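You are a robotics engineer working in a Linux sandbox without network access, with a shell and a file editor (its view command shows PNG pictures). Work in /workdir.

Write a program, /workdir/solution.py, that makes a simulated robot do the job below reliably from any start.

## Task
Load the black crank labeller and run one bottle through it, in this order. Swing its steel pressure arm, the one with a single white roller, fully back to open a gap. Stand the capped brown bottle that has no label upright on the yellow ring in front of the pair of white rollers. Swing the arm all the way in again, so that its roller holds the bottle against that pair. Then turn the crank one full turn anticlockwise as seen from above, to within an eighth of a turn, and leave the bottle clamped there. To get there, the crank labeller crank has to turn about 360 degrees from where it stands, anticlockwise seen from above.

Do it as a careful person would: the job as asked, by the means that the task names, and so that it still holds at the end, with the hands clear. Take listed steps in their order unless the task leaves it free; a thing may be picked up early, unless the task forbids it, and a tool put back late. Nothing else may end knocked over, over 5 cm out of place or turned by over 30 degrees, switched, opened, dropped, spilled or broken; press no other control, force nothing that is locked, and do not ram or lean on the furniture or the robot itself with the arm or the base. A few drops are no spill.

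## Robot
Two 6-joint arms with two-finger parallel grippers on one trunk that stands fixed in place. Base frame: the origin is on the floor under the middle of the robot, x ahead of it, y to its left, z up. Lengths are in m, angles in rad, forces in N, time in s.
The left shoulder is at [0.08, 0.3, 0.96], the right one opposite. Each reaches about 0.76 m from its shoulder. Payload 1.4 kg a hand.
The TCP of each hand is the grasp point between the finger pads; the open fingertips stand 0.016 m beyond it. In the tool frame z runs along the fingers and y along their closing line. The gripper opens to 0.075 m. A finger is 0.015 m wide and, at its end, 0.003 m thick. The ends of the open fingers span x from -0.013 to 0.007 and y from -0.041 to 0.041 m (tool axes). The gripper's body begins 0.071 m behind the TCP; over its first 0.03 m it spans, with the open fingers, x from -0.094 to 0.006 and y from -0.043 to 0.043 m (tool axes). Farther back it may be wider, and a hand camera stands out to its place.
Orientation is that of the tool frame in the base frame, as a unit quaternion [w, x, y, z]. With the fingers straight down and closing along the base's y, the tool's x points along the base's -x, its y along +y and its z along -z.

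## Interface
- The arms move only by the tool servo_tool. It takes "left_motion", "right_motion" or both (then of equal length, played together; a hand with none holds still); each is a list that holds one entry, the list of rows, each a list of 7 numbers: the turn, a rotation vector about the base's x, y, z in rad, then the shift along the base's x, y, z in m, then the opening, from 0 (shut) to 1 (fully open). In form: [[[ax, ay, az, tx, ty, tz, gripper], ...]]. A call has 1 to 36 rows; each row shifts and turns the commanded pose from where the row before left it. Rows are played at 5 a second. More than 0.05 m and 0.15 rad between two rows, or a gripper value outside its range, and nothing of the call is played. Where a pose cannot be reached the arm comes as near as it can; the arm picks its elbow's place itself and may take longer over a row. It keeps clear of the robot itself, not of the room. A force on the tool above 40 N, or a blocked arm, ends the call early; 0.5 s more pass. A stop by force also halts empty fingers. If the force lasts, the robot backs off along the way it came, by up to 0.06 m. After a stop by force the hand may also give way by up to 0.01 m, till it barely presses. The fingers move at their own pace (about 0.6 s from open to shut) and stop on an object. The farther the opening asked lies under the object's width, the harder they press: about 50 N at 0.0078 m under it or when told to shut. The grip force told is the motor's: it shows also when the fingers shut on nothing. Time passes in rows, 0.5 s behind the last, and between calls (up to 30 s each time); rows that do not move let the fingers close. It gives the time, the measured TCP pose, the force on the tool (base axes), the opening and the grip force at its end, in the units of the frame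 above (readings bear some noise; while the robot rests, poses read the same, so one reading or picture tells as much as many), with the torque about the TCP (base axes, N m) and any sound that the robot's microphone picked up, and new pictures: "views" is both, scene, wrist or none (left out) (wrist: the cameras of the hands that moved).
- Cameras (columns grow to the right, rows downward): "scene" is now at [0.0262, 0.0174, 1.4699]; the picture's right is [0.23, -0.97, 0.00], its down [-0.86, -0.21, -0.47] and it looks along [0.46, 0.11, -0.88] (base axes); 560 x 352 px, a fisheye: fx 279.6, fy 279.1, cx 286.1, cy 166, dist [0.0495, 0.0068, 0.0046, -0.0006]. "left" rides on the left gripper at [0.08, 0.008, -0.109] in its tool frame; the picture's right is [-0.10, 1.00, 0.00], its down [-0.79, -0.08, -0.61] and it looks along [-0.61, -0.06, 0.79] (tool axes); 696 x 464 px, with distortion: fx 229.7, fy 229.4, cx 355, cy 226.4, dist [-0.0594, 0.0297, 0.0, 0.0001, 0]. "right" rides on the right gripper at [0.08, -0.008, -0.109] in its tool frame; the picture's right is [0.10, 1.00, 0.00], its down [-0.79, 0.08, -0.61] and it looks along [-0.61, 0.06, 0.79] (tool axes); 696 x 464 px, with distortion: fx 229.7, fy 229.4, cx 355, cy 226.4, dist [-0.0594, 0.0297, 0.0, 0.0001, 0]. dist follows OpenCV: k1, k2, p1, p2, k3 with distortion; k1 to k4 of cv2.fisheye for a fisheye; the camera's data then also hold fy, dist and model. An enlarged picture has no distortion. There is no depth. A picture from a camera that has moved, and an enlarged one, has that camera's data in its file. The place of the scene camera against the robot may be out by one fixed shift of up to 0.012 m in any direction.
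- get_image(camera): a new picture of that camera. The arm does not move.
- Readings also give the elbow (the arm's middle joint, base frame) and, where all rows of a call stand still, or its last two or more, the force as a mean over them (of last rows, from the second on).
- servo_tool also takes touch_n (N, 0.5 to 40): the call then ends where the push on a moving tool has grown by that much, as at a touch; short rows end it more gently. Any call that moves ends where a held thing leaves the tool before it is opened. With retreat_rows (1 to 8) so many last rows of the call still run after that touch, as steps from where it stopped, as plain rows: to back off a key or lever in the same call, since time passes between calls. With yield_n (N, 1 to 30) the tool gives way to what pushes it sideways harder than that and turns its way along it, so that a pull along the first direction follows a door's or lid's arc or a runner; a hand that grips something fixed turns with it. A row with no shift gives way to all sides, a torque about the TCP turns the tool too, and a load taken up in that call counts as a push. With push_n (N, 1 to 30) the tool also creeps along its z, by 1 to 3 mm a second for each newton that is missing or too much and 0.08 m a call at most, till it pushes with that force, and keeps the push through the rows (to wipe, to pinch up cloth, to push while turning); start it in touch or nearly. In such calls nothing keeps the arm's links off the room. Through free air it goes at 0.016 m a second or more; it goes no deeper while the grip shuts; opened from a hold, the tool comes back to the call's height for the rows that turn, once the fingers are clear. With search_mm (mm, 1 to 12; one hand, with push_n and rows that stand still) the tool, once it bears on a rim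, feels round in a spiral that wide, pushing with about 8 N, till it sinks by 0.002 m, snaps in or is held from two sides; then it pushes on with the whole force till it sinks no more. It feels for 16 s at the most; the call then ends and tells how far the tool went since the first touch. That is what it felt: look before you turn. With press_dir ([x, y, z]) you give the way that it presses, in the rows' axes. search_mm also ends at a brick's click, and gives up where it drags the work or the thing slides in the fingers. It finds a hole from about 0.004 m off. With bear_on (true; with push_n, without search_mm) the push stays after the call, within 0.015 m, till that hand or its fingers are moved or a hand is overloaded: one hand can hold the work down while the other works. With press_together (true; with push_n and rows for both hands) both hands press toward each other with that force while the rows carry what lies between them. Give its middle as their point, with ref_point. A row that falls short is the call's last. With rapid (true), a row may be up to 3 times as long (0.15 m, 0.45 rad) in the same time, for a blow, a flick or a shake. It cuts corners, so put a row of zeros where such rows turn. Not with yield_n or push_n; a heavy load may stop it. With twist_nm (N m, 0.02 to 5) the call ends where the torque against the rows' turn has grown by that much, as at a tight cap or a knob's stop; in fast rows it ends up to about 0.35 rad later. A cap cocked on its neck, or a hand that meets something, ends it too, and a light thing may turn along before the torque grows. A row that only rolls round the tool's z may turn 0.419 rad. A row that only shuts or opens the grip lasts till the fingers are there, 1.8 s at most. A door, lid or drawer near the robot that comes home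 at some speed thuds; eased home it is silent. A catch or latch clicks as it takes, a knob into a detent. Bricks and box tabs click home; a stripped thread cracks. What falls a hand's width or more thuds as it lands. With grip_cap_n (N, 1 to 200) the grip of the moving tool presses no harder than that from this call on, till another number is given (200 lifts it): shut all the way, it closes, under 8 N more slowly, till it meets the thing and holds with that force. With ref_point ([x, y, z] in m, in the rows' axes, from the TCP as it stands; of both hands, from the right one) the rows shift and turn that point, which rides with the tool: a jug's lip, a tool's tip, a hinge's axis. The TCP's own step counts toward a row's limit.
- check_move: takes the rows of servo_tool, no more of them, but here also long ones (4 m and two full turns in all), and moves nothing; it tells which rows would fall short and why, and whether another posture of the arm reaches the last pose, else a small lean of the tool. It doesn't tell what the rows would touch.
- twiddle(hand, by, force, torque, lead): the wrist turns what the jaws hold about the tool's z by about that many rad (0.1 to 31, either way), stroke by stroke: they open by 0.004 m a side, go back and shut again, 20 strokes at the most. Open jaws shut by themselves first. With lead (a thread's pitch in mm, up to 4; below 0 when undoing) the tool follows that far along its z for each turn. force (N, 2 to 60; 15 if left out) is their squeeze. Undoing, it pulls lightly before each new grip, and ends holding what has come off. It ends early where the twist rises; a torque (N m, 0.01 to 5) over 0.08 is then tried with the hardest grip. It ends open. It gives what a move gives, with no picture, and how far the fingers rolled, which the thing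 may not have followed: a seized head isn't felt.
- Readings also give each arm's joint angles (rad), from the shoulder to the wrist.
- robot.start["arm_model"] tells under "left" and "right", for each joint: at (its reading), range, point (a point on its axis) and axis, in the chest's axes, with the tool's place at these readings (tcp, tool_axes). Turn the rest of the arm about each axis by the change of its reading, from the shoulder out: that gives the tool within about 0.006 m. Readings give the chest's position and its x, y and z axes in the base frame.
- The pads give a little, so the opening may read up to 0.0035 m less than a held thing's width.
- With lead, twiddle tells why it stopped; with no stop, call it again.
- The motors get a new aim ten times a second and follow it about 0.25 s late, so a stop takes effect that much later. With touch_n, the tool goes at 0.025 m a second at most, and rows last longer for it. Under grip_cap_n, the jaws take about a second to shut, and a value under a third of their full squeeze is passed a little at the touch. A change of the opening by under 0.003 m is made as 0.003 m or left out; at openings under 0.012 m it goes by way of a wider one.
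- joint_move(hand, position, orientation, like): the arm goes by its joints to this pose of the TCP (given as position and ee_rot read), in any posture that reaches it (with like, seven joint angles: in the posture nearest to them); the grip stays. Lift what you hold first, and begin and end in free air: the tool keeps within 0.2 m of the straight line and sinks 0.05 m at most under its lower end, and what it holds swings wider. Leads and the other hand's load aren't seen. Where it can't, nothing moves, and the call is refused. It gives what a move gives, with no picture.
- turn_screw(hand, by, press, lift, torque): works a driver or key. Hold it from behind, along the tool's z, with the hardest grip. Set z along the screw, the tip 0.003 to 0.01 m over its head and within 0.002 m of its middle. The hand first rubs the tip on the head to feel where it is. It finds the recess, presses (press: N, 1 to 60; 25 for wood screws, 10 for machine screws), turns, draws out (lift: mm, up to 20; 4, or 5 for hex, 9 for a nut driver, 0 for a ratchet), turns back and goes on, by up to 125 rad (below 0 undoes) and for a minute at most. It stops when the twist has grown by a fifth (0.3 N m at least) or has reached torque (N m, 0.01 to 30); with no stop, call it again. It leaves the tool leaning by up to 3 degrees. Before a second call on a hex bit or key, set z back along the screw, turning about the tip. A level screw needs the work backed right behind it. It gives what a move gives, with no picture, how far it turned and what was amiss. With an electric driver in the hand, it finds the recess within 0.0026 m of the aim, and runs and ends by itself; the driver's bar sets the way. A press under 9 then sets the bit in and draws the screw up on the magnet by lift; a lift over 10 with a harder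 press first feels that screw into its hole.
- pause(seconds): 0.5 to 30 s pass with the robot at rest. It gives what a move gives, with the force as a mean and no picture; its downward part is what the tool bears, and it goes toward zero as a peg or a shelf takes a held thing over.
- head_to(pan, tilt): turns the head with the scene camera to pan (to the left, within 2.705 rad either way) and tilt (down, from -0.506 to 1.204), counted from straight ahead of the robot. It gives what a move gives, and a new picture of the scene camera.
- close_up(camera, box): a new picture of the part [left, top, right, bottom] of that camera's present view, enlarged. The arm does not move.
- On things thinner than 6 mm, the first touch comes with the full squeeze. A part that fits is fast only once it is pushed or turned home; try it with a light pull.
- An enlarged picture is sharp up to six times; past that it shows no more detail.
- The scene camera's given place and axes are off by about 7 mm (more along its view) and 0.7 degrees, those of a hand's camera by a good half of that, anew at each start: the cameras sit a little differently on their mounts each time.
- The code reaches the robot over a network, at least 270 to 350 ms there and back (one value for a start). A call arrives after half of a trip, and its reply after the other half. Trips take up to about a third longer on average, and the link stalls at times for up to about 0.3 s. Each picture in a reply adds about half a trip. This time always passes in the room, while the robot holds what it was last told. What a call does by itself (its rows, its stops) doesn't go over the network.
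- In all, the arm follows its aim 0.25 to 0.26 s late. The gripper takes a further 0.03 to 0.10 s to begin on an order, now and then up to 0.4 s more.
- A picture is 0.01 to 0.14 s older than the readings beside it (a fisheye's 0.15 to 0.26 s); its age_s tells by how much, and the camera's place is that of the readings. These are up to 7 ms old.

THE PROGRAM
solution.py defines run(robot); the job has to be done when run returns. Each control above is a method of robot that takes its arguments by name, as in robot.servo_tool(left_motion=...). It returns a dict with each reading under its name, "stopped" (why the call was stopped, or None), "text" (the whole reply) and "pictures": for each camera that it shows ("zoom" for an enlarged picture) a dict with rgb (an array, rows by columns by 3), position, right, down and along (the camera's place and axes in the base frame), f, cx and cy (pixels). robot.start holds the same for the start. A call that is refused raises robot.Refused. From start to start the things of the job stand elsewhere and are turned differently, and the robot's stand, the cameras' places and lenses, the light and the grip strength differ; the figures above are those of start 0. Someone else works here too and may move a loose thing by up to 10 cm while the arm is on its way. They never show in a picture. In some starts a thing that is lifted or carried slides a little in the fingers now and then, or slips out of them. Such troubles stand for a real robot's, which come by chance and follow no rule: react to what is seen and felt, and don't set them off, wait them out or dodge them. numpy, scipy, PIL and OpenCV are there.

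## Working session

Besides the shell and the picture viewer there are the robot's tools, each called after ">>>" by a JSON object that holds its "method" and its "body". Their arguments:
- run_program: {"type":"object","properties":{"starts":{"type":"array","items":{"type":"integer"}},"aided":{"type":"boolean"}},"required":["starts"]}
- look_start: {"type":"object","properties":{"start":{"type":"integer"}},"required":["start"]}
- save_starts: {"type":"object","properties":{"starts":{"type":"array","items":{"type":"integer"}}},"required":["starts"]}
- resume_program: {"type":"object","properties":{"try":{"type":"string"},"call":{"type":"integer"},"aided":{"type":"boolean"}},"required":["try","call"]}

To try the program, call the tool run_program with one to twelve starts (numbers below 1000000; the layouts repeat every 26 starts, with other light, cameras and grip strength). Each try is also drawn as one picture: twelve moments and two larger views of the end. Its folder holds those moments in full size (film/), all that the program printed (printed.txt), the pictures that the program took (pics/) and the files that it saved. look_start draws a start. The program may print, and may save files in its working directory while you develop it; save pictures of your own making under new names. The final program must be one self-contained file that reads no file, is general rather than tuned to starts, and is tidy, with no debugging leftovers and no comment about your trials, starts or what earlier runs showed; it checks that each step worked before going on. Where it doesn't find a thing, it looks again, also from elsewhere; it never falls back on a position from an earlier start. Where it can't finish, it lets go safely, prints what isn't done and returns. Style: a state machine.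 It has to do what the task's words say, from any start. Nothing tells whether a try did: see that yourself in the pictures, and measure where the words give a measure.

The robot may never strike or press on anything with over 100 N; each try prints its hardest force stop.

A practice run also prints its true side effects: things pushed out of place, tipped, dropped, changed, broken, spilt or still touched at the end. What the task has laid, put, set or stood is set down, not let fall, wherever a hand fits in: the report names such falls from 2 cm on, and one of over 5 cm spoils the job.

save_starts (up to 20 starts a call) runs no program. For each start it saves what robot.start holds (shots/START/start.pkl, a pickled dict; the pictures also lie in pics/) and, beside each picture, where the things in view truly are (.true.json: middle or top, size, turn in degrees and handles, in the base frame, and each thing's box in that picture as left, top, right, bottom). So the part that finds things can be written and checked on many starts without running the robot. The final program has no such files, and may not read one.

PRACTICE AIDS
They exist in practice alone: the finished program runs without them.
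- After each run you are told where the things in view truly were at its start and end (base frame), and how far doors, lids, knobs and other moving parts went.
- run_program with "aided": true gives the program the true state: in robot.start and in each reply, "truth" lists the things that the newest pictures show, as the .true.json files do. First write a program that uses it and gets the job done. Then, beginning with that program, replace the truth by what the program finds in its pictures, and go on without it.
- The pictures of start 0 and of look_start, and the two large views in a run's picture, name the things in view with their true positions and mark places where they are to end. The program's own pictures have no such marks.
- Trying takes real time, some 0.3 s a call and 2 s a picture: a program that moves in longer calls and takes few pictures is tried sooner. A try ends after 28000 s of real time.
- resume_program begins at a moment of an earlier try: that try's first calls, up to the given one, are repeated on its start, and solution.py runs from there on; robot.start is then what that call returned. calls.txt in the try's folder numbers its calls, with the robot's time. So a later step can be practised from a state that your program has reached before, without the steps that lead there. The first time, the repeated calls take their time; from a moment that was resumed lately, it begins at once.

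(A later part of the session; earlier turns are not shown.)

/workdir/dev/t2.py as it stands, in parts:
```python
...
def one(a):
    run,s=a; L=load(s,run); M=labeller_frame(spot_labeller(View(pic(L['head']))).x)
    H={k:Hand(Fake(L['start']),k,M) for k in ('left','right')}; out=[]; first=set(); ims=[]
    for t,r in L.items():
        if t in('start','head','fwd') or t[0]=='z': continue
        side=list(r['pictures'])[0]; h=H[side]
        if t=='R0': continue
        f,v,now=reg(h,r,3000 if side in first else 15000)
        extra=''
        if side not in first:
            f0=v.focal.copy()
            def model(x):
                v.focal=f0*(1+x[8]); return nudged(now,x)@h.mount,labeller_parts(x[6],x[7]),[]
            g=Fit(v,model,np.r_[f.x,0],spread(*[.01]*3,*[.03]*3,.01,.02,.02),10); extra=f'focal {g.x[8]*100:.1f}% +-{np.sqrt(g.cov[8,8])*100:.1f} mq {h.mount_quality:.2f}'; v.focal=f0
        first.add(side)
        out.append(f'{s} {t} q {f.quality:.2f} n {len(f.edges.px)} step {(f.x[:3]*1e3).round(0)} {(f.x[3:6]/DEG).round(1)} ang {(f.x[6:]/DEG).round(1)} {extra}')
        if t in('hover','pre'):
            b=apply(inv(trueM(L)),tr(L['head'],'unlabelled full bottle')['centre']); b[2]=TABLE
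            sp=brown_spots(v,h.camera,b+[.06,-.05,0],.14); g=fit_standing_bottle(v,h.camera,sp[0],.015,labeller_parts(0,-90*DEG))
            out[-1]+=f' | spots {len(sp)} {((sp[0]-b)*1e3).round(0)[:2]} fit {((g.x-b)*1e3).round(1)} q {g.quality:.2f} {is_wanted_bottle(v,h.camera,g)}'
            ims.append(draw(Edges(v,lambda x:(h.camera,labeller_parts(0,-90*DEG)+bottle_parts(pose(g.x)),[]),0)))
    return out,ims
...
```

```bash
cd /workdir/dev; export OMP_NUM_THREADS=1 OPENBLAS_NUM_THREADS=1; sed -i 's/\.02,\.02),10)/.02,.02),100)/' t2.py; time python3 t2.py
```

```text
3 L0 q 0.56 n 306 step [-7. 13. 25.] [-1.3 -3.4 -1.2] ang [ -0. -90.] focal 0.3% +-1.1 mq 0.62
3 L1 q 0.50 n 301 step [-1. -0. -2.] [-0.   0.1 -0.2] ang [ -0.1 -90. ] 
3 L2 q 0.52 n 312 step [-1. -2.  1.] [0.  0.2 0.1] ang [  0.3 -90.2] 
3 L3 q 0.48 n 294 step [-1. -1.  0.] [ 0.3 -0.1 -0. ] ang [  0.2 -89.9] 
3 L4 q 0.55 n 254 step [ 1.  1. -1.] [-0.   0.1  0.1] ang [  0.1 -89.8] 
3 L5 q 0.58 n 192 step [ 1.  1. -0.] [ 0.1 -0.1  0.2] ang [ -0.  -90.3] 
3 L6 q 0.48 n 169 step [-0. -1. -0.] [ 0.   0.  -0.2] ang [  0. -90.] 
3 L7 q 0.48 n 250 step [ 1.  0. -0.] [ 0.1 -0.  -0.1] ang [  0.1 -90. ] 
3 L8 q 0.36 n 218 step [ 0.  0. -1.] [0.1 0.  0. ] ang [ -0. -90.] 
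3 L9 q 0.55 n 305 step [-0. -0.  2.] [-0.2 -0.2  0.2] ang [ -0.1 -90. ] 
3 R1 q 0.57 n 311 step [ 5.  7. -7.] [-4.4  4.6  1.1] ang [  0.1 -89.8] focal -0.3% +-0.8 mq 0.81
3 R2 q 0.49 n 264 step [ 2.  0. -1.] [0.1 0.1 0.2] ang [  0.1 -89.8] 
3 R3 q 0.50 n 266 step [-0.  2. -0.] [-0.1  0.1  0. ] ang [  0.  -89.5] 
3 R4 q 0.46 n 236 step [1. 0. 0.] [ 0.1 -0.2 -0.2] ang [  0.  -89.8] 
3 R5 q 0.53 n 169 step [ 1.  1. -0.] [0.1 0.  0.1] ang [  0.  -90.1] 
3 R6 q 0.65 n 76 step [-0.  0.  1.] [-0.  -0.1  0.1] ang [  0.  -90.1] 
3 R7 q 0.65 n 104 step [ 1. -0. -0.] [ 0.1  0.1 -0.1] ang [  0.  -90.3] 
3 R8 q 0.49 n 289 step [-0. -2. -1.] [-0.2  0.2 -0.1] ang [  0.1 -89.9] 
3 R9 q 0.59 n 284 step [-2.  2.  0.] [-0.   0.1  0.3] ang [  0.2 -89.5] 
3 R10 q 0.54 n 316 step [ 0.  1. -0.] [ 0.  -0.  -0.1] ang [  0.1 -89.6] 
20 L0 q 0.56 n 298 step [-3. 12. -7.] [ 0.7  0.  -1.3] ang [ -0.1 -90. ] focal 0.2% +-1.1 mq 0.53
20 L1 q 0.49 n 297 step [ 0. -1. -0.] [-0.1 -0.  -0.3] ang [ -0.1 -90. ] 
20 L2 q 0.54 n 296 step [ 0.  0. -1.] [0.1 0.3 0.2] ang [  0.  -90.1] 
20 L3 q 0.47 n 288 step [-1. -2.  0.] [ 0.2 -0.1 -0.4] ang [  0.  -89.9] 
20 L4 q 0.56 n 279 step [ 0.  2. -0.] [-0.   0.1  0.3] ang [  0.1 -89.8] 
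20 L5 q 0.57 n 235 step [ 1.  1. -1.] [ 0.2 -0.  -0. ] ang [ -0.1 -90.1] 
20 L6 q 0.41 n 184 step [ 0. -1. -1.] [ 0.1 -0.  -0.1] ang [  0.1 -90.1] 
20 L7 q 0.46 n 257 step [ 0. -0. -0.] [ 0.1 -0.1  0.1] ang [  0.1 -90. ] 
20 L8 q 0.35 n 219 step [-0. -1. -1.] [ 0.1  0.  -0.2] ang [  0.2 -90. ] 
20 L9 q 0.56 n 294 step [-1.  1.  3.] [-0.3 -0.2  0.4] ang [ -0.1 -90. ] 
20 R1 q 0.55 n 315 step [  7.   9. -35.] [-1.1  7.3 -0.5] ang [  0.1 -89.9] focal -0.3% +-0.8 mq 0.82
20 R2 q 0.53 n 266 step [ 3.  0. -1.] [ 0.  -0.   0.4] ang [  0.  -89.9] 
20 R3 q 0.48 n 279 step [-0.  1. -0.] [-0.1  0.2  0.2] ang [ -0.  -89.8] 
20 R4 q 0.47 n 255 step [ 2. -1.  0.] [ 0.1 -0.2 -0.2] ang [  0.3 -89.9] 
20 R5 q 0.56 n 164 step [1. 1. 0.] [ 0.  -0.1 -0. ] ang [  0. -90.] 
20 R6 q 0.69 n 79 step [1. 1. 1.] [ 0.1 -0.1  0.1] ang [  0.  -90.2] 
20 R7 q 0.56 n 124 step [-0.  0.  1.] [0.2 0.2 0.1] ang [  0.  -90.3] 
20 R8 q 0.53 n 283 step [-0. -3. -3.] [-0.3  0.3 -0.2] ang [  0.  -89.8] 
20 R9 q 0.60 n 295 step [-2.  2.  1.] [-0.1  0.1  0.2] ang [  0.2 -89. ] 
20 R10 q 0.56 n 315 step [1. 0. 0.] [ 0.1 -0.1 -0.1] ang [  0.1 -89.7] 
1 look q 0.58 n 300 step [12.  6.  9.] [ 0.8  1.1 -2.6] ang [  0.1 -90. ] focal 0.2% +-1.1 mq 0.53
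1 hover q 0.54 n 111 step [ 4. -1. -2.] [ 0.9  0.1 -0.1] ang [  0.  -89.4]  | spots 1 [ 10. -16.] fit [ 3.8 -4.9 -1.8] q 0.44 True
1 pre q 0.72 n 94 step [ 0.  1. -0.] [ 0.1 -0.1 -0. ] ang [  0.  -89.5]  | spots 1 [ 34. -46.] fit [ 5.6 -9.1 -4.3] q 0.50 True
1 rlook q 0.59 n 332 step [ 6.  3. 18.] [ 2.1 -0.9 -2.1] ang [ -0.  -89.8] focal -0.5% +-0.5 mq 0.78
1 rfwd q 0.72 n 70 step [-1.  0. -0.] [-0.2  0.   0.1] ang [  0.  -89.6] 
2 look q 0.59 n 303 step [-11.  -6.   4.] [ 0.2 -0.9  2.2] ang [ -0.1 -90.1] focal 0.3% +-1.1 mq 0.59
2 hover q 0.54 n 102 step [-2. -2. -3.] [ 0.7  0.3 -0.3] ang [  0.  -89.4]  | spots 1 [ 10. -16.] fit [ 6.8 -6.2 -2.8] q 0.46 True
2 pre q 0.73 n 86 step [-2.  1. -0.] [ 0.1 -0.2  0.1] ang [  0.  -89.5]  | spots 1 [ 34. -46.] fit [ 13.7 -16.1  -2.1] q 0.47 True
2 rlook q 0.54 n 319 step [ -9. -11.  -9.] [ 0.   2.7 -0.1] ang [  0.  -89.9] focal -0.2% +-0.7 mq 0.78
2 rfwd q 0.66 n 69 step [-0. -1. -1.] [-0.3  0.  -0. ] ang [  0.  -89.7] 
3 look q 0.56 n 307 step [-8. 14. 26.] [-1.5 -3.2 -1.3] ang [ -0.1 -90. ] focal 0.2% +-1.1 mq 0.65
3 hover q 0.60 n 94 step [-2. -8. -2.] [ 0.5  0.1 -0.3] ang [  0.  -89.6]  | spots 1 [ 10. -16.] fit [  7.3 -11.6  -6. ] q 0.40 True
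3 pre q 0.69 n 94 step [ 0.  1. -1.] [0.1 0.1 0.1] ang [  0.  -89.7]  | spots 1 [ 28. -34.] fit [ 8.5 -9.3 -7.1] q 0.41 True
3 rlook q 0.57 n 311 step [ 5.  8. -6.] [-4.6  4.7  0.9] ang [  0.  -89.9] focal -0.4% +-0.7 mq 0.81
3 rfwd q 0.65 n 66 step [1. 1. 1.] [0.1 0.  0.1] ang [  0.  -90.2] 
4 look q 0.57 n 305 step [-11.  -5.  11.] [-0.3 -1.1  0.7] ang [ -0.1 -90. ] focal 0.2% +-1.1 mq 0.65
4 hover q 0.60 n 84 step [ 1. -5. -4.] [ 0.8  0.1 -0.3] ang [  0.  -89.6]  | spots 1 [ 10. -16.] fit [ 4.4 -5.4 -2.3] q 0.48 True
4 pre q 0.74 n 76 step [-1.  0. -0.] [ 0.1 -0.1 -0. ] ang [  0.  -89.8]  | spots 1 [ 22. -40.] fit [ 6.1 -8.5 -5.7] q 0.49 True
4 rlook q 0.55 n 336 step [-11.  -7.  13.] [-0.1 -1.   0.6] ang [  0.1 -89.9] focal 0.1% +-0.6 mq 0.78
4 rfwd q 0.65 n 72 step [-3.  0. -1.] [-0.1  0.1  0.1] ang [  0.  -89.5] 
5 look q 0.55 n 275 step [  3.   5. -10.] [-2.4  4.   3.1] ang [  0. -90.] focal 0.3% +-1.2 mq 0.44
5 hover q 0.49 n 111 step [ 3.  3. -2.] [0.9 0.3 0.1] ang [  0.  -89.4]  | spots 1 [ 10. -22.] fit [ 2.  -6.1 -1.6] q 0.54 True
5 pre q 0.67 n 86 step [ 1.  0. -1.] [ 0.2 -0.  -0.1] ang [  0.  -89.8]  | spots 2 [ 34. -52.] fit [ 11.9 -18.3  -3.7] q 0.48 True
5 rlook q 0.54 n 324 step [ 5. -1. -8.] [1.4 2.1 1.9] ang [  0.1 -90. ] focal -0.3% +-0.7 mq 0.78
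5 rfwd q 0.58 n 77 step [ 2. -1. -0.] [-0.6 -0.1 -0.1] ang [  0.  -89.8] 
6 look q 0.58 n 305 step [-3.  7.  7.] [ 0.2 -2.  -1.1] ang [ -0.1 -90. ] focal 0.3% +-1.1 mq 0.66
6 hover q 0.49 n 110 step [ 1. -4. -3.] [ 0.7  0.2 -0.1] ang [  0.  -89.4]  | spots 1 [ 10. -16.] fit [ 6.2 -8.4 -3.8] q 0.41 True
6 pre q 0.59 n 110 step [ 2.  1. -1.] [ 0.1 -0.1  0. ] ang [  0.  -89.7]  | spots 1 [ 34. -46.] fit [ 5.7 -7.3 -2.9] q 0.51 True
6 rlook q 0.57 n 319 step [  5.   1. -11.] [-2.1  2.5 -0.9] ang [  0.  -89.8] focal -0.3% +-0.6 mq 0.82
6 rfwd q 0.61 n 67 step [1. 2. 1.] [ 0.2 -0.   0.2] ang [  0.  -89.8] 
7 look q 0.61 n 291 step [ 9.  7. 11.] [1.4 1.1 2.2] ang [  0.1 -90. ] focal 0.3% +-1.1 mq 0.52
7 hover q 0.56 n 101 step [ 3. -1. -6.] [ 1.2  0.6 -0.3] ang [  0.  -89.4]  | spots 1 [ 16. -16.] fit [ 20.  -19.5  -0.4] q 0.36 True
7 pre q 0.60 n 89 step [-3. -0.  2.] [ 0.  -0.3 -0.2] ang [  0.  -89.3]  | spots 1 [ 22. -22.] fit [ 7.2 -4.2  0.2] q 0.48 True
7 rlook q 0.57 n 320 step [ 7.  3. 15.] [-2.3 -0.9  1.4] ang [  0.  -89.7] focal -0.3% +-0.7 mq 0.80
7 rfwd q 0.66 n 72 step [ 0. -2. -1.] [-0.5  0.  -0.1] ang [  0.  -89.4] 
8 look q 0.58 n 303 step [-0.  2. 12.] [ 2.1 -1.1  0.2] ang [ -0. -90.] focal 0.2% +-1.1 mq 0.59
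8 hover q 0.53 n 91 step [-2. -2. -2.] [ 0.3  0.2 -0.1] ang [  0.  -89.8]  | spots 1 [ 10. -16.] fit [ 5.  -6.4 -3.9] q 0.42 True
8 pre q 0.76 n 80 step [-2.  0. -0.] [ 0. -0. -0.] ang [  0.  -89.8]  | spots 1 [ 34. -40.] fit [ 16.4 -19.1  -5.3] q 0.48 True
8 rlook q 0.61 n 335 step [-5.  1. 15.] [ 1.9 -0.5 -0.7] ang [  0.  -89.8] focal -0.5% +-0.5 mq 0.81
8 rfwd q 0.73 n 72 step [-2. -1. -1.] [-0.1  0.   0. ] ang [  0.  -89.7] 
18 look q 0.57 n 311 step [ -8. -13.  10.] [-2.5 -2.2  0.2] ang [ -0.1 -89.9] focal 0.2% +-1.1 mq 0.72
18 hover q 0.57 n 90 step [ 1. -4. -5.] [ 1.   0.3 -0.3] ang [  0.  -89.4]  | spots 1 [ 10. -16.] fit [ 14.  -21.6   1. ] q 0.38 True
18 pre q 0.72 n 79 step [-1.  1. -2.] [0.2 0.  0.1] ang [  0.  -89.7]  | spots 2 [ 10. -16.] fit [ 4.2 -6.4 -2. ] q 0.46 True
18 rlook q 0.55 n 318 step [ -3. -15. -15.] [-2.6  3.7 -0.3] ang [  0.1 -89.9] focal -0.3% +-0.8 mq 0.81
18 rfwd q 0.62 n 75 step [ 1.  2. -1.] [-0.   0.1  0.2] ang [  0.  -89.6] 
20 look q 0.56 n 299 step [-3. 11. -7.] [ 0.6  0.  -1.4] ang [ -0.1 -90. ] focal 0.2% +-1.1 mq 0.56
20 hover q 0.45 n 109 step [ 3. -3. -3.] [ 0.7  0.1 -0.2] ang [  0.  -89.5]  | spots 1 [ 10. -16.] fit [ 16.8 -23.4   1. ] q 0.35 True
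20 pre q 0.64 n 102 step [ 2.  1. -1.] [0.2 0.  0.1] ang [  0.  -89.6]  | spots 1 [ 28. -40.] fit [ 15.6 -19.4  -2.2] q 0.46 True
20 rlook q 0.55 n 316 step [  6.   8. -34.] [-1.   7.2 -0.3] ang [  0.  -89.8] focal -0.4% +-0.8 mq 0.82
20 rfwd q 0.65 n 76 step [4. 2. 0.] [0.1 0.1 0.1] ang [  0.  -89.9] 
real	0m28.438s
user	0m45.020s
sys	0m5.211s
```

```bash
cd /workdir && ls -la . src dev && cat src/p1.py src/p2.py
```

```text
.:
total 64
drwxr-xr-x  8 agent agent  4096 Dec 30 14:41 .
drwxr-xr-x 22 root  root   4096 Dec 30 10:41 ..
drwxr-xr-x  2 agent agent  4096 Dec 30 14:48 dev
-rw-r--r--  1 agent agent   770 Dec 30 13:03 mont.py
drwxr-xr-x  2 agent agent  4096 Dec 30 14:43 pics
drwxr-xr-x 24 agent agent  4096 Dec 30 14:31 runs
drwxr-xr-x 28 agent agent  4096 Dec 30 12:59 shots
-rw-r--r--  1 agent agent 20914 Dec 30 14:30 solution.py
drwxr-xr-x  2 agent agent  4096 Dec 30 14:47 src
drwxr-xr-x  3 agent agent  4096 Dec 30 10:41 start0
-rw-r--r--  1 agent agent  1091 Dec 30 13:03 summ.py

dev:
total 30916
drwxr-xr-x 2 agent agent     4096 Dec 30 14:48 .
drwxr-xr-x 8 agent agent     4096 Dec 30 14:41 ..
-rw-r--r-- 1 agent agent     1010 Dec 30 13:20 P.pkl
-rw-r--r-- 1 agent agent    43637 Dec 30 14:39 R13.pkl
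-rw-r--r-- 1 agent agent 31448999 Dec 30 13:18 V.pkl
-rw-r--r-- 1 agent agent    18413 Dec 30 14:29 _lib.py
-rw-r--r-- 1 agent agent      877 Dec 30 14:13 an1.py
-rw-r--r-- 1 agent agent      911 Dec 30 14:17 an2.py
-rw-r--r-- 1 agent agent     1605 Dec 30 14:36 an3.py
-rw-r--r-- 1 agent agent     1717 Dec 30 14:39 an4.py
-rw-r--r-- 1 agent agent     2532 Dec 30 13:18 ba.py
-rw-r--r-- 1 agent agent     1691 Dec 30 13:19 ba2.py
-rw-r--r-- 1 agent agent     3359 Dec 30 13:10 base0.py
-rw-r--r-- 1 agent agent     1532 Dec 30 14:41 data.py
-rw-r--r-- 1 agent agent      998 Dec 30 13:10 e1.py
-rw-r--r-- 1 agent agent     3384 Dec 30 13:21 e2.py
-rw-r--r-- 1 agent agent     2834 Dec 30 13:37 e3.py
-rw-r--r-- 1 agent agent     3576 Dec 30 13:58 e4.py
-rw-r--r-- 1 agent agent      710 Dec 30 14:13 e5.py
-rw-r--r-- 1 agent agent     1869 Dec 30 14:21 e6.py
-rw-r--r-- 1 agent agent     1255 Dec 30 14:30 e7.py
-rw-r--r-- 1 agent agent     1150 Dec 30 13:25 exp_common.py
-rw-r--r-- 1 agent agent     1176 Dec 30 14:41 fing.py
-rw-r--r-- 1 agent agent     2340 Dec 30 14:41 fing2.py
-rw-r--r-- 1 agent agent     2398 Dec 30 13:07 kin.py
-rw-r--r-- 1 agent agent     2247 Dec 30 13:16 meas.py
-rw-r--r-- 1 agent agent     1666 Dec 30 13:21 model.py
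-rw-r--r-- 1 agent agent     5243 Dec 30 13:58 mot.py
-rw-r--r-- 1 agent agent       96 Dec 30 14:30 quiet.py
-rw-r--r-- 1 agent agent      599 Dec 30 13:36 show.py
-rw-r--r-- 1 agent agent     3259 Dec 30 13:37 start0_embed.py
-rw-r--r-- 1 agent agent      531 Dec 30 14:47 t1.py
-rw-r--r-- 1 agent agent     2303 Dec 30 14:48 t2.py
-rw-r--r-- 1 agent agent    11504 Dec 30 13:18 vis.py

src:
total 44
drwxr-xr-x 2 agent agent  4096 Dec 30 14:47 .
drwxr-xr-x 8 agent agent  4096 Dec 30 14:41 ..
-rw-r--r-- 1 agent agent  1731 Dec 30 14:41 p1.py
-rw-r--r-- 1 agent agent 12381 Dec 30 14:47 p2.py
-rw-r--r-- 1 agent agent  3405 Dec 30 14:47 p3.py
-rw-r--r-- 1 agent agent  3464 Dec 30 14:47 p4.py
-rw-r--r-- 1 agent agent  7851 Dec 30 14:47 p5.py
import cv2
import numpy as np
from scipy.linalg import block_diag
from scipy.optimize import least_squares
from scipy.spatial.transform import Rotation

UP = np.array([0.0, 0.0, 1.0])
DEG = np.pi / 180
RANDOM = np.random.default_rng(0)


# ---------------------------------------------------------------- geometry

def turn(vector):
    return cv2.Rodrigues(np.asarray(vector, float))[0]


def unit(v):
    return v / np.maximum(np.linalg.norm(v, axis=-1, keepdims=True), 1e-12)


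def heading(angle):
    return np.array([np.cos(angle), np.sin(angle), 0.0])


def pose(position=(0, 0, 0), axes=np.eye(3)):
    frame = np.eye(4)
    frame[:3, :3], frame[:3, 3] = axes, position
    return frame


def pose_from_axes(position, axes):
    u, _, vt = np.linalg.svd(np.array(axes, float).T)
    return pose(position, u @ vt)


def inv(frame):
    return pose(-frame[:3, :3].T @ frame[:3, 3], frame[:3, :3].T)


def apply(frame, points):
    return np.asarray(points, float) @ frame[:3, :3].T + frame[:3, 3]


def nudged(frame, step):
    """The frame shifted by step[:3] and turned about its own origin by step[3:6]."""
    return pose(frame[:3, 3] + step[:3], turn(step[3:6]) @ frame[:3, :3])


def gap(a, b):
    """The step that nudges frame a into frame b."""
    return np.concatenate([b[:3, 3] - a[:3, 3], Rotation.from_matrix(b[:3, :3] @ a[:3, :3].T).as_rotvec()])


def tool_axes(yaw, pitch, roll=0.0):
    """Fingers pointing along yaw and pitch below the horizon; at roll 0 they close sideways."""
    level = np.array([[-np.sin(pitch), 0, np.cos(pitch)], [0, 1, 0], [-np.cos(pitch), 0, -np.sin(pitch)]])
    return turn(yaw * UP) @ level @ turn(roll * UP)


def spread(*deviations):
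    return np.diag(np.square(deviations))


# ---------------------------------------------------------------- fitting outlines to pictures

BRIGHT, DARK = 1, -1


def sample(image, px):
    """The image's values at any array of pixel positions; NaN outside of it."""
    flat = px.reshape(-1, 2).astype(np.float32)
    grid = np.concatenate([flat, np.zeros((-len(flat) % 2048, 2), np.float32)]).reshape(-1, 2048, 2)
    values = cv2.remap(image, grid, None, cv2.INTER_LINEAR, borderValue=np.nan)
    return values.ravel()[:len(flat)].reshape(px.shape[:-1])


class View:
    """A picture with its camera."""

    def __init__(self, picture):
        self.rgb = np.asarray(picture["rgb"], np.float32)
        self.pose = pose_from_axes(picture["position"], [picture[k] for k in ("right", "down", "along")])
        self.focal = np.array([picture["f"], picture.get("fy", picture["f"])], float)
        self.centre = np.array([picture["cx"], picture["cy"]], float)
        self.lens, self.dist = picture.get("model"), picture.get("dist")
        self.size = np.array(self.rgb.shape[1::-1])
        self.hidden = np.zeros(self.rgb.shape[:2], np.uint8)
        self.blurred = {}

    def project(self, points):
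        """Pixel positions of points given in the camera's own frame."""
        xy = points[..., :2] / np.maximum(points[..., 2:], 1e-3)
        r2 = np.sum(xy ** 2, axis=-1, keepdims=True)
        if self.lens == "fisheye":
            r = np.sqrt(r2) + 1e-9
            angle = np.arctan(r)
            xy = xy * angle / r * (1 + sum(k * angle ** (2 * i + 2) for i, k in enumerate(self.dist)))
        elif self.lens == "radial":
            k1, k2, _, _, k3 = self.dist
            r2 = np.minimum(r2, 5.0)
            xy = xy * (1 + k1 * r2 + k2 * r2 ** 2 + k3 * r2 ** 3)
        return xy * self.focal + self.centre

    def hide(self, points):
        """Leave out what lies behind the hull of these points of the camera's frame."""
        cv2.fillConvexPoly(self.hidden, cv2.convexHull(self.project(points).astype(np.int32)), 1)

    def grey(self, blur):
        if blur not in self.blurred:
            self.blurred[blur] = np.where(self.hidden, np.float32(np.nan),
                                          cv2.GaussianBlur(self.rgb.mean(axis=2), (0, 0), blur))
        return self.blurred[blur]


class Cylinder:
    """An upright cylinder; `ends` names the rims that show: t(op), b(ottom)."""

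    def __init__(self, frame, radius, low, high, tone, ends="tb", count=8):
        self.frame, self.radius, self.low, self.high = frame, radius, low, high
        self.tone, self.ends, self.count = tone, ends, count

    def outline(self, eye):
        facing = np.arctan2(eye[1], eye[0])
        half = np.arccos(min(self.radius / np.hypot(eye[0], eye[1]), 0.99))
        s = (np.arange(self.count) + 0.5) / self.count
        rows = []
        for side in (-1, 1):
            out = np.tile(heading(facing + side * half), (self.count, 1))
            z = self.low + (self.high - self.low) * (0.05 + 0.9 * s)
            rows.append((self.radius * out + np.outer(z, UP), np.tile(UP, (self.count, 1)), out))
        for end, z, up in (("t", self.high, 1), ("b", self.low, -1)):
            if end in self.ends:
                far = up * (eye[2] - z) > 0
                a = facing + far * np.pi + (np.pi - half if far else half) * 0.85 * (2 * s - 1)
                out = np.stack([np.cos(a), np.sin(a), 0 * a], axis=1)
                rows.append((self.radius * out + z * UP, out[:, [1, 0, 2]] * [-1, 1, 0], out + up * UP))
        points, along, out = (np.concatenate(column) for column in zip(*rows))
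        return points, along, out, np.ones(len(points), bool)

    def blocks(self, eye, rays):
        a = np.sum(rays[:, :2] ** 2, axis=1) + 1e-12
        b = rays[:, :2] @ eye[:2] / a
        root = b ** 2 - (eye[:2] @ eye[:2] - self.radius ** 2) / a
        width = np.sqrt(np.maximum(root, 0))
        t = (np.array([[self.low], [self.high]]) - eye[2]) / (rays[:, 2] + 1e-12)
        near, far = np.maximum(-b - width, t.min(axis=0)), np.minimum(-b + width, t.max(axis=0))
        return (root > 0) & (near < far) & (near < 0.99) & (far > 0)


class Block:
    """A box with rounded edges; its lowest edges show only with `floor`."""

    def __init__(self, frame, low, high, rounding, tone, count=8, floor=False):
        self.frame, self.low, self.high = frame, np.array(low, float), np.array(high, float)
        self.rounding, self.tone = rounding, tone
        ends = np.array([self.low + rounding, self.high - rounding])
        s = 0.05 + 0.9 * (np.arange(count) + 0.5) / count
        rows = []
        for k in np.flatnonzero(ends[1] - ends[0] > 0.012):
            i, j = (k + 1) % 3, (k + 2) % 3
            for a, b in np.ndindex(2, 2):
                if floor or (2, 0) not in ((i, a), (j, b)):
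                    points, faces = np.empty((count, 3)), np.zeros((count, 3))
                    points[:, i], points[:, j], points[:, k] = ends[a, i], ends[b, j], np.interp(s, (0, 1), ends[:, k])
                    faces[:, i], faces[:, j] = 2 * a - 1, 2 * b - 1
                    rows.append((points, np.tile(np.eye(3)[k], (count, 1)), faces))
        self.points, self.along, self.faces = (np.concatenate(column) for column in zip(*rows))

    def outline(self, eye):
        out = unit(np.cross(self.along, self.points - eye))
        out *= np.sign(np.sum(out * self.faces, axis=1, keepdims=True))
        return self.points + self.rounding * out, self.along, out, np.all(out * self.faces >= 0, axis=1)

    def blocks(self, eye, rays):
        inset = 0.3 * self.rounding
        t = (np.array([self.low + inset, self.high - inset])[:, None] - eye) / (rays + 1e-12)
        near, far = t.min(axis=0).max(axis=1), t.max(axis=0).min(axis=1)
        return (near < far) & (near < 0.99) & (far > 0)


class Wire:
    """An edge along a chain of corners; out(points) tells on which side the background lies."""

    def __init__(self, frame, corners, out, tone, count=1):
        self.frame, self.tone = frame, tone
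        corners, s = np.array(corners, float), (np.arange(count)[:, None, None] + 0.5) / count
        self.points = (corners[:-1] * (1 - s) + corners[1:] * s).reshape(-1, 3)
        self.along, self.out = np.tile(unit(np.diff(corners, axis=0)), (count, 1)), out(self.points)

    def outline(self, eye):
        return self.points, self.along, self.out, np.ones(len(self.points), bool)

    def blocks(self, eye, rays):
        return np.zeros(len(rays), bool)


def outlines(parts, camera):
    """Outline points of the parts as the camera sees them: place, direction, outer side, use, part."""
    rows = []
    for k, part in enumerate(parts):
        points, along, out, used = part.outline(apply(inv(part.frame), camera[:3, 3]))
        axes = part.frame[:3, :3].T
        rows.append((apply(part.frame, points), along @ axes, out @ axes, used, np.full(len(points), k)))
    return [np.concatenate(column) for column in zip(*rows)]


class Edges:
    """The edges that a model should show. model(x) gives the camera's pose, the parts, and what may hide them."""

    def __init__(self, view, model, x):
        self.view, self.model, self.x = view, model, x
        camera, parts, obstacles = model(x)
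        points, along, out, used, owner = outlines(parts, camera)
        eye, to_camera = camera[:3, 3], inv(camera)
        across = unit(np.cross(along, points - eye))
        across *= np.sign(np.sum(across * out, axis=1, keepdims=True))
        px, ahead, beside = (view.project(apply(to_camera, points + 1e-4 * d)) for d in (0, along, across))
        tangent = unit(ahead - px)
        normal = tangent[:, ::-1] * [1, -1]
        normal *= np.sign(np.sum(normal * (beside - px), axis=1, keepdims=True))
        used &= (apply(to_camera, points)[:, 2] > 0.03) & np.isfinite(sample(view.grey(0.7), px))
        for k, part in enumerate(parts + obstacles):
            to_part = inv(part.frame)
            used &= (owner == k) | ~part.blocks(apply(to_part, eye), (points - eye) @ to_part[:3, :3].T)
        self.used, self.px, self.normal, self.tangent = used, px[used], normal[used], tangent[used]
        self.tone = np.array([part.tone for part in parts])[owner[used]]

    def flow(self, directions):
        """How far the edge points move in the picture for a step along each column of `directions`."""
        moved = []
        for step in directions.T:
            camera, parts, _ = self.model(self.x + 0.01 * step)
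            moved.append(self.view.project(apply(inv(camera), outlines(parts, camera)[0][self.used])) - self.px)
        flow = 100 * np.stack(moved, axis=-1)
        size = np.abs(flow).max(axis=(1, 2))
        flow[size > 20 * np.percentile(size, 90)] = 0
        return flow

    def contrast(self, shifts, width=1.0):
        """Step in brightness across each edge at each of its shifts: in grey levels, and from -1 to 1."""
        grey, px = self.view.grey(0.7 * width), self.px[:, None] + shifts
        inner, outer = (sample(grey, px + side * width * self.normal[:, None]) for side in (-1, 1))
        step = self.tone[:, None] * (inner - outer)
        return np.nan_to_num(step), np.nan_to_num(step / (np.abs(step) + 3 + 0.08 * (inner + outer)))

    def match(self, reach):
        """Offset and strength of the best real edge within reach of each edge point."""
        d = np.arange(-reach - 0.5, reach + 0.75, 0.5)
        shifts = d[None, :, None] * self.normal[:, None]
        step, strength = np.mean([self.contrast(shifts + t * self.tangent[:, None]) for t in (-1.2, 0, 1.2)], axis=0)
        a, b, c = step[:, :-2], step[:, 1:-1], step[:, 2:]
        merit = np.where((b >= a) & (b > c), strength[:, 1:-1], 0) * np.exp(-(d[1:-1] / reach) ** 2)
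        n, best = np.arange(len(merit)), merit.argmax(axis=1)
        a, b, c = a[n, best], b[n, best], c[n, best]
        offset = d[best + 1] + 0.25 * np.clip((c - a) / np.maximum(2 * b - a - c, 1e-6), -1, 1)
        return offset, np.where(merit[n, best] > 0, strength[n, best + 1], 0)

    def quality(self, width=1.0):
        """Mean contrast along the outline."""
        return float(self.contrast(np.zeros(2), width)[1].sum() / max(len(self.px), 12)) if len(self.px) else 0.0


def search(view, model, mean, cov, count=3000):
    """Random search within the prior, narrowing round by round. Gives the score and the best guess."""
    edges, root = Edges(view, model, mean), np.linalg.cholesky(cov)
    if len(edges.px) < 12:
        return 0.0, mean
    flow = edges.flow(root)
    slopes = np.einsum("nkd,nk->nd", flow, edges.normal)
    stiffness = slopes.T @ slopes / len(slopes)
    guesses = 1.3 * RANDOM.normal(size=(count, len(mean)))
    for width in np.geomspace(np.clip(np.sqrt(np.trace(stiffness)) / 4, 1.5, 6), 1.2, 5):
        score = edges.contrast((flow @ guesses.T).transpose(0, 2, 1), width)[1].mean(axis=0)
        score -= 0.004 * np.sum(guesses ** 2, axis=1)
        best = guesses[np.argsort(-score)[:25]]
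        scatter = np.linalg.inv(4 * np.eye(len(mean)) + stiffness * len(mean) / width ** 2)
        guesses = np.concatenate([best, np.repeat(best, 40, axis=0) +
                                  RANDOM.multivariate_normal(0 * mean, scatter, 1000)])
    return score.max(), mean + root @ best[0]


class Fit:
    """The model's parameters x that best explain a view, given their prior mean and covariance."""

    def __init__(self, view, model, mean, cov, count=3000):
        mean, root = np.array(mean, float), np.linalg.cholesky(cov)
        self.x, self.cov = search(view, model, mean, cov, count)[1], cov
        for reach in (6, 4, 3, 2, 2):
            edges = Edges(view, model, self.x)
            if len(edges.px) < 12:
                break
            offset, strength = edges.match(reach)
            slopes, step = np.einsum("nkd,nk->nd", edges.flow(root), edges.normal), 0 * mean
            for scale in reach * np.array([1, 0.5, 0.3, 0.25]):
                weighted = slopes.T * strength ** 2 / (1 + ((offset - slopes @ step) / scale) ** 2)
                information = weighted @ slopes + np.eye(len(mean))
                step = np.linalg.solve(information, weighted @ offset - np.linalg.solve(root, self.x - mean))
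            self.x, self.cov = self.x + root @ step, root @ np.linalg.inv(information) @ root.T
        self.edges = Edges(view, model, self.x)
        self.quality = self.edges.quality()
```

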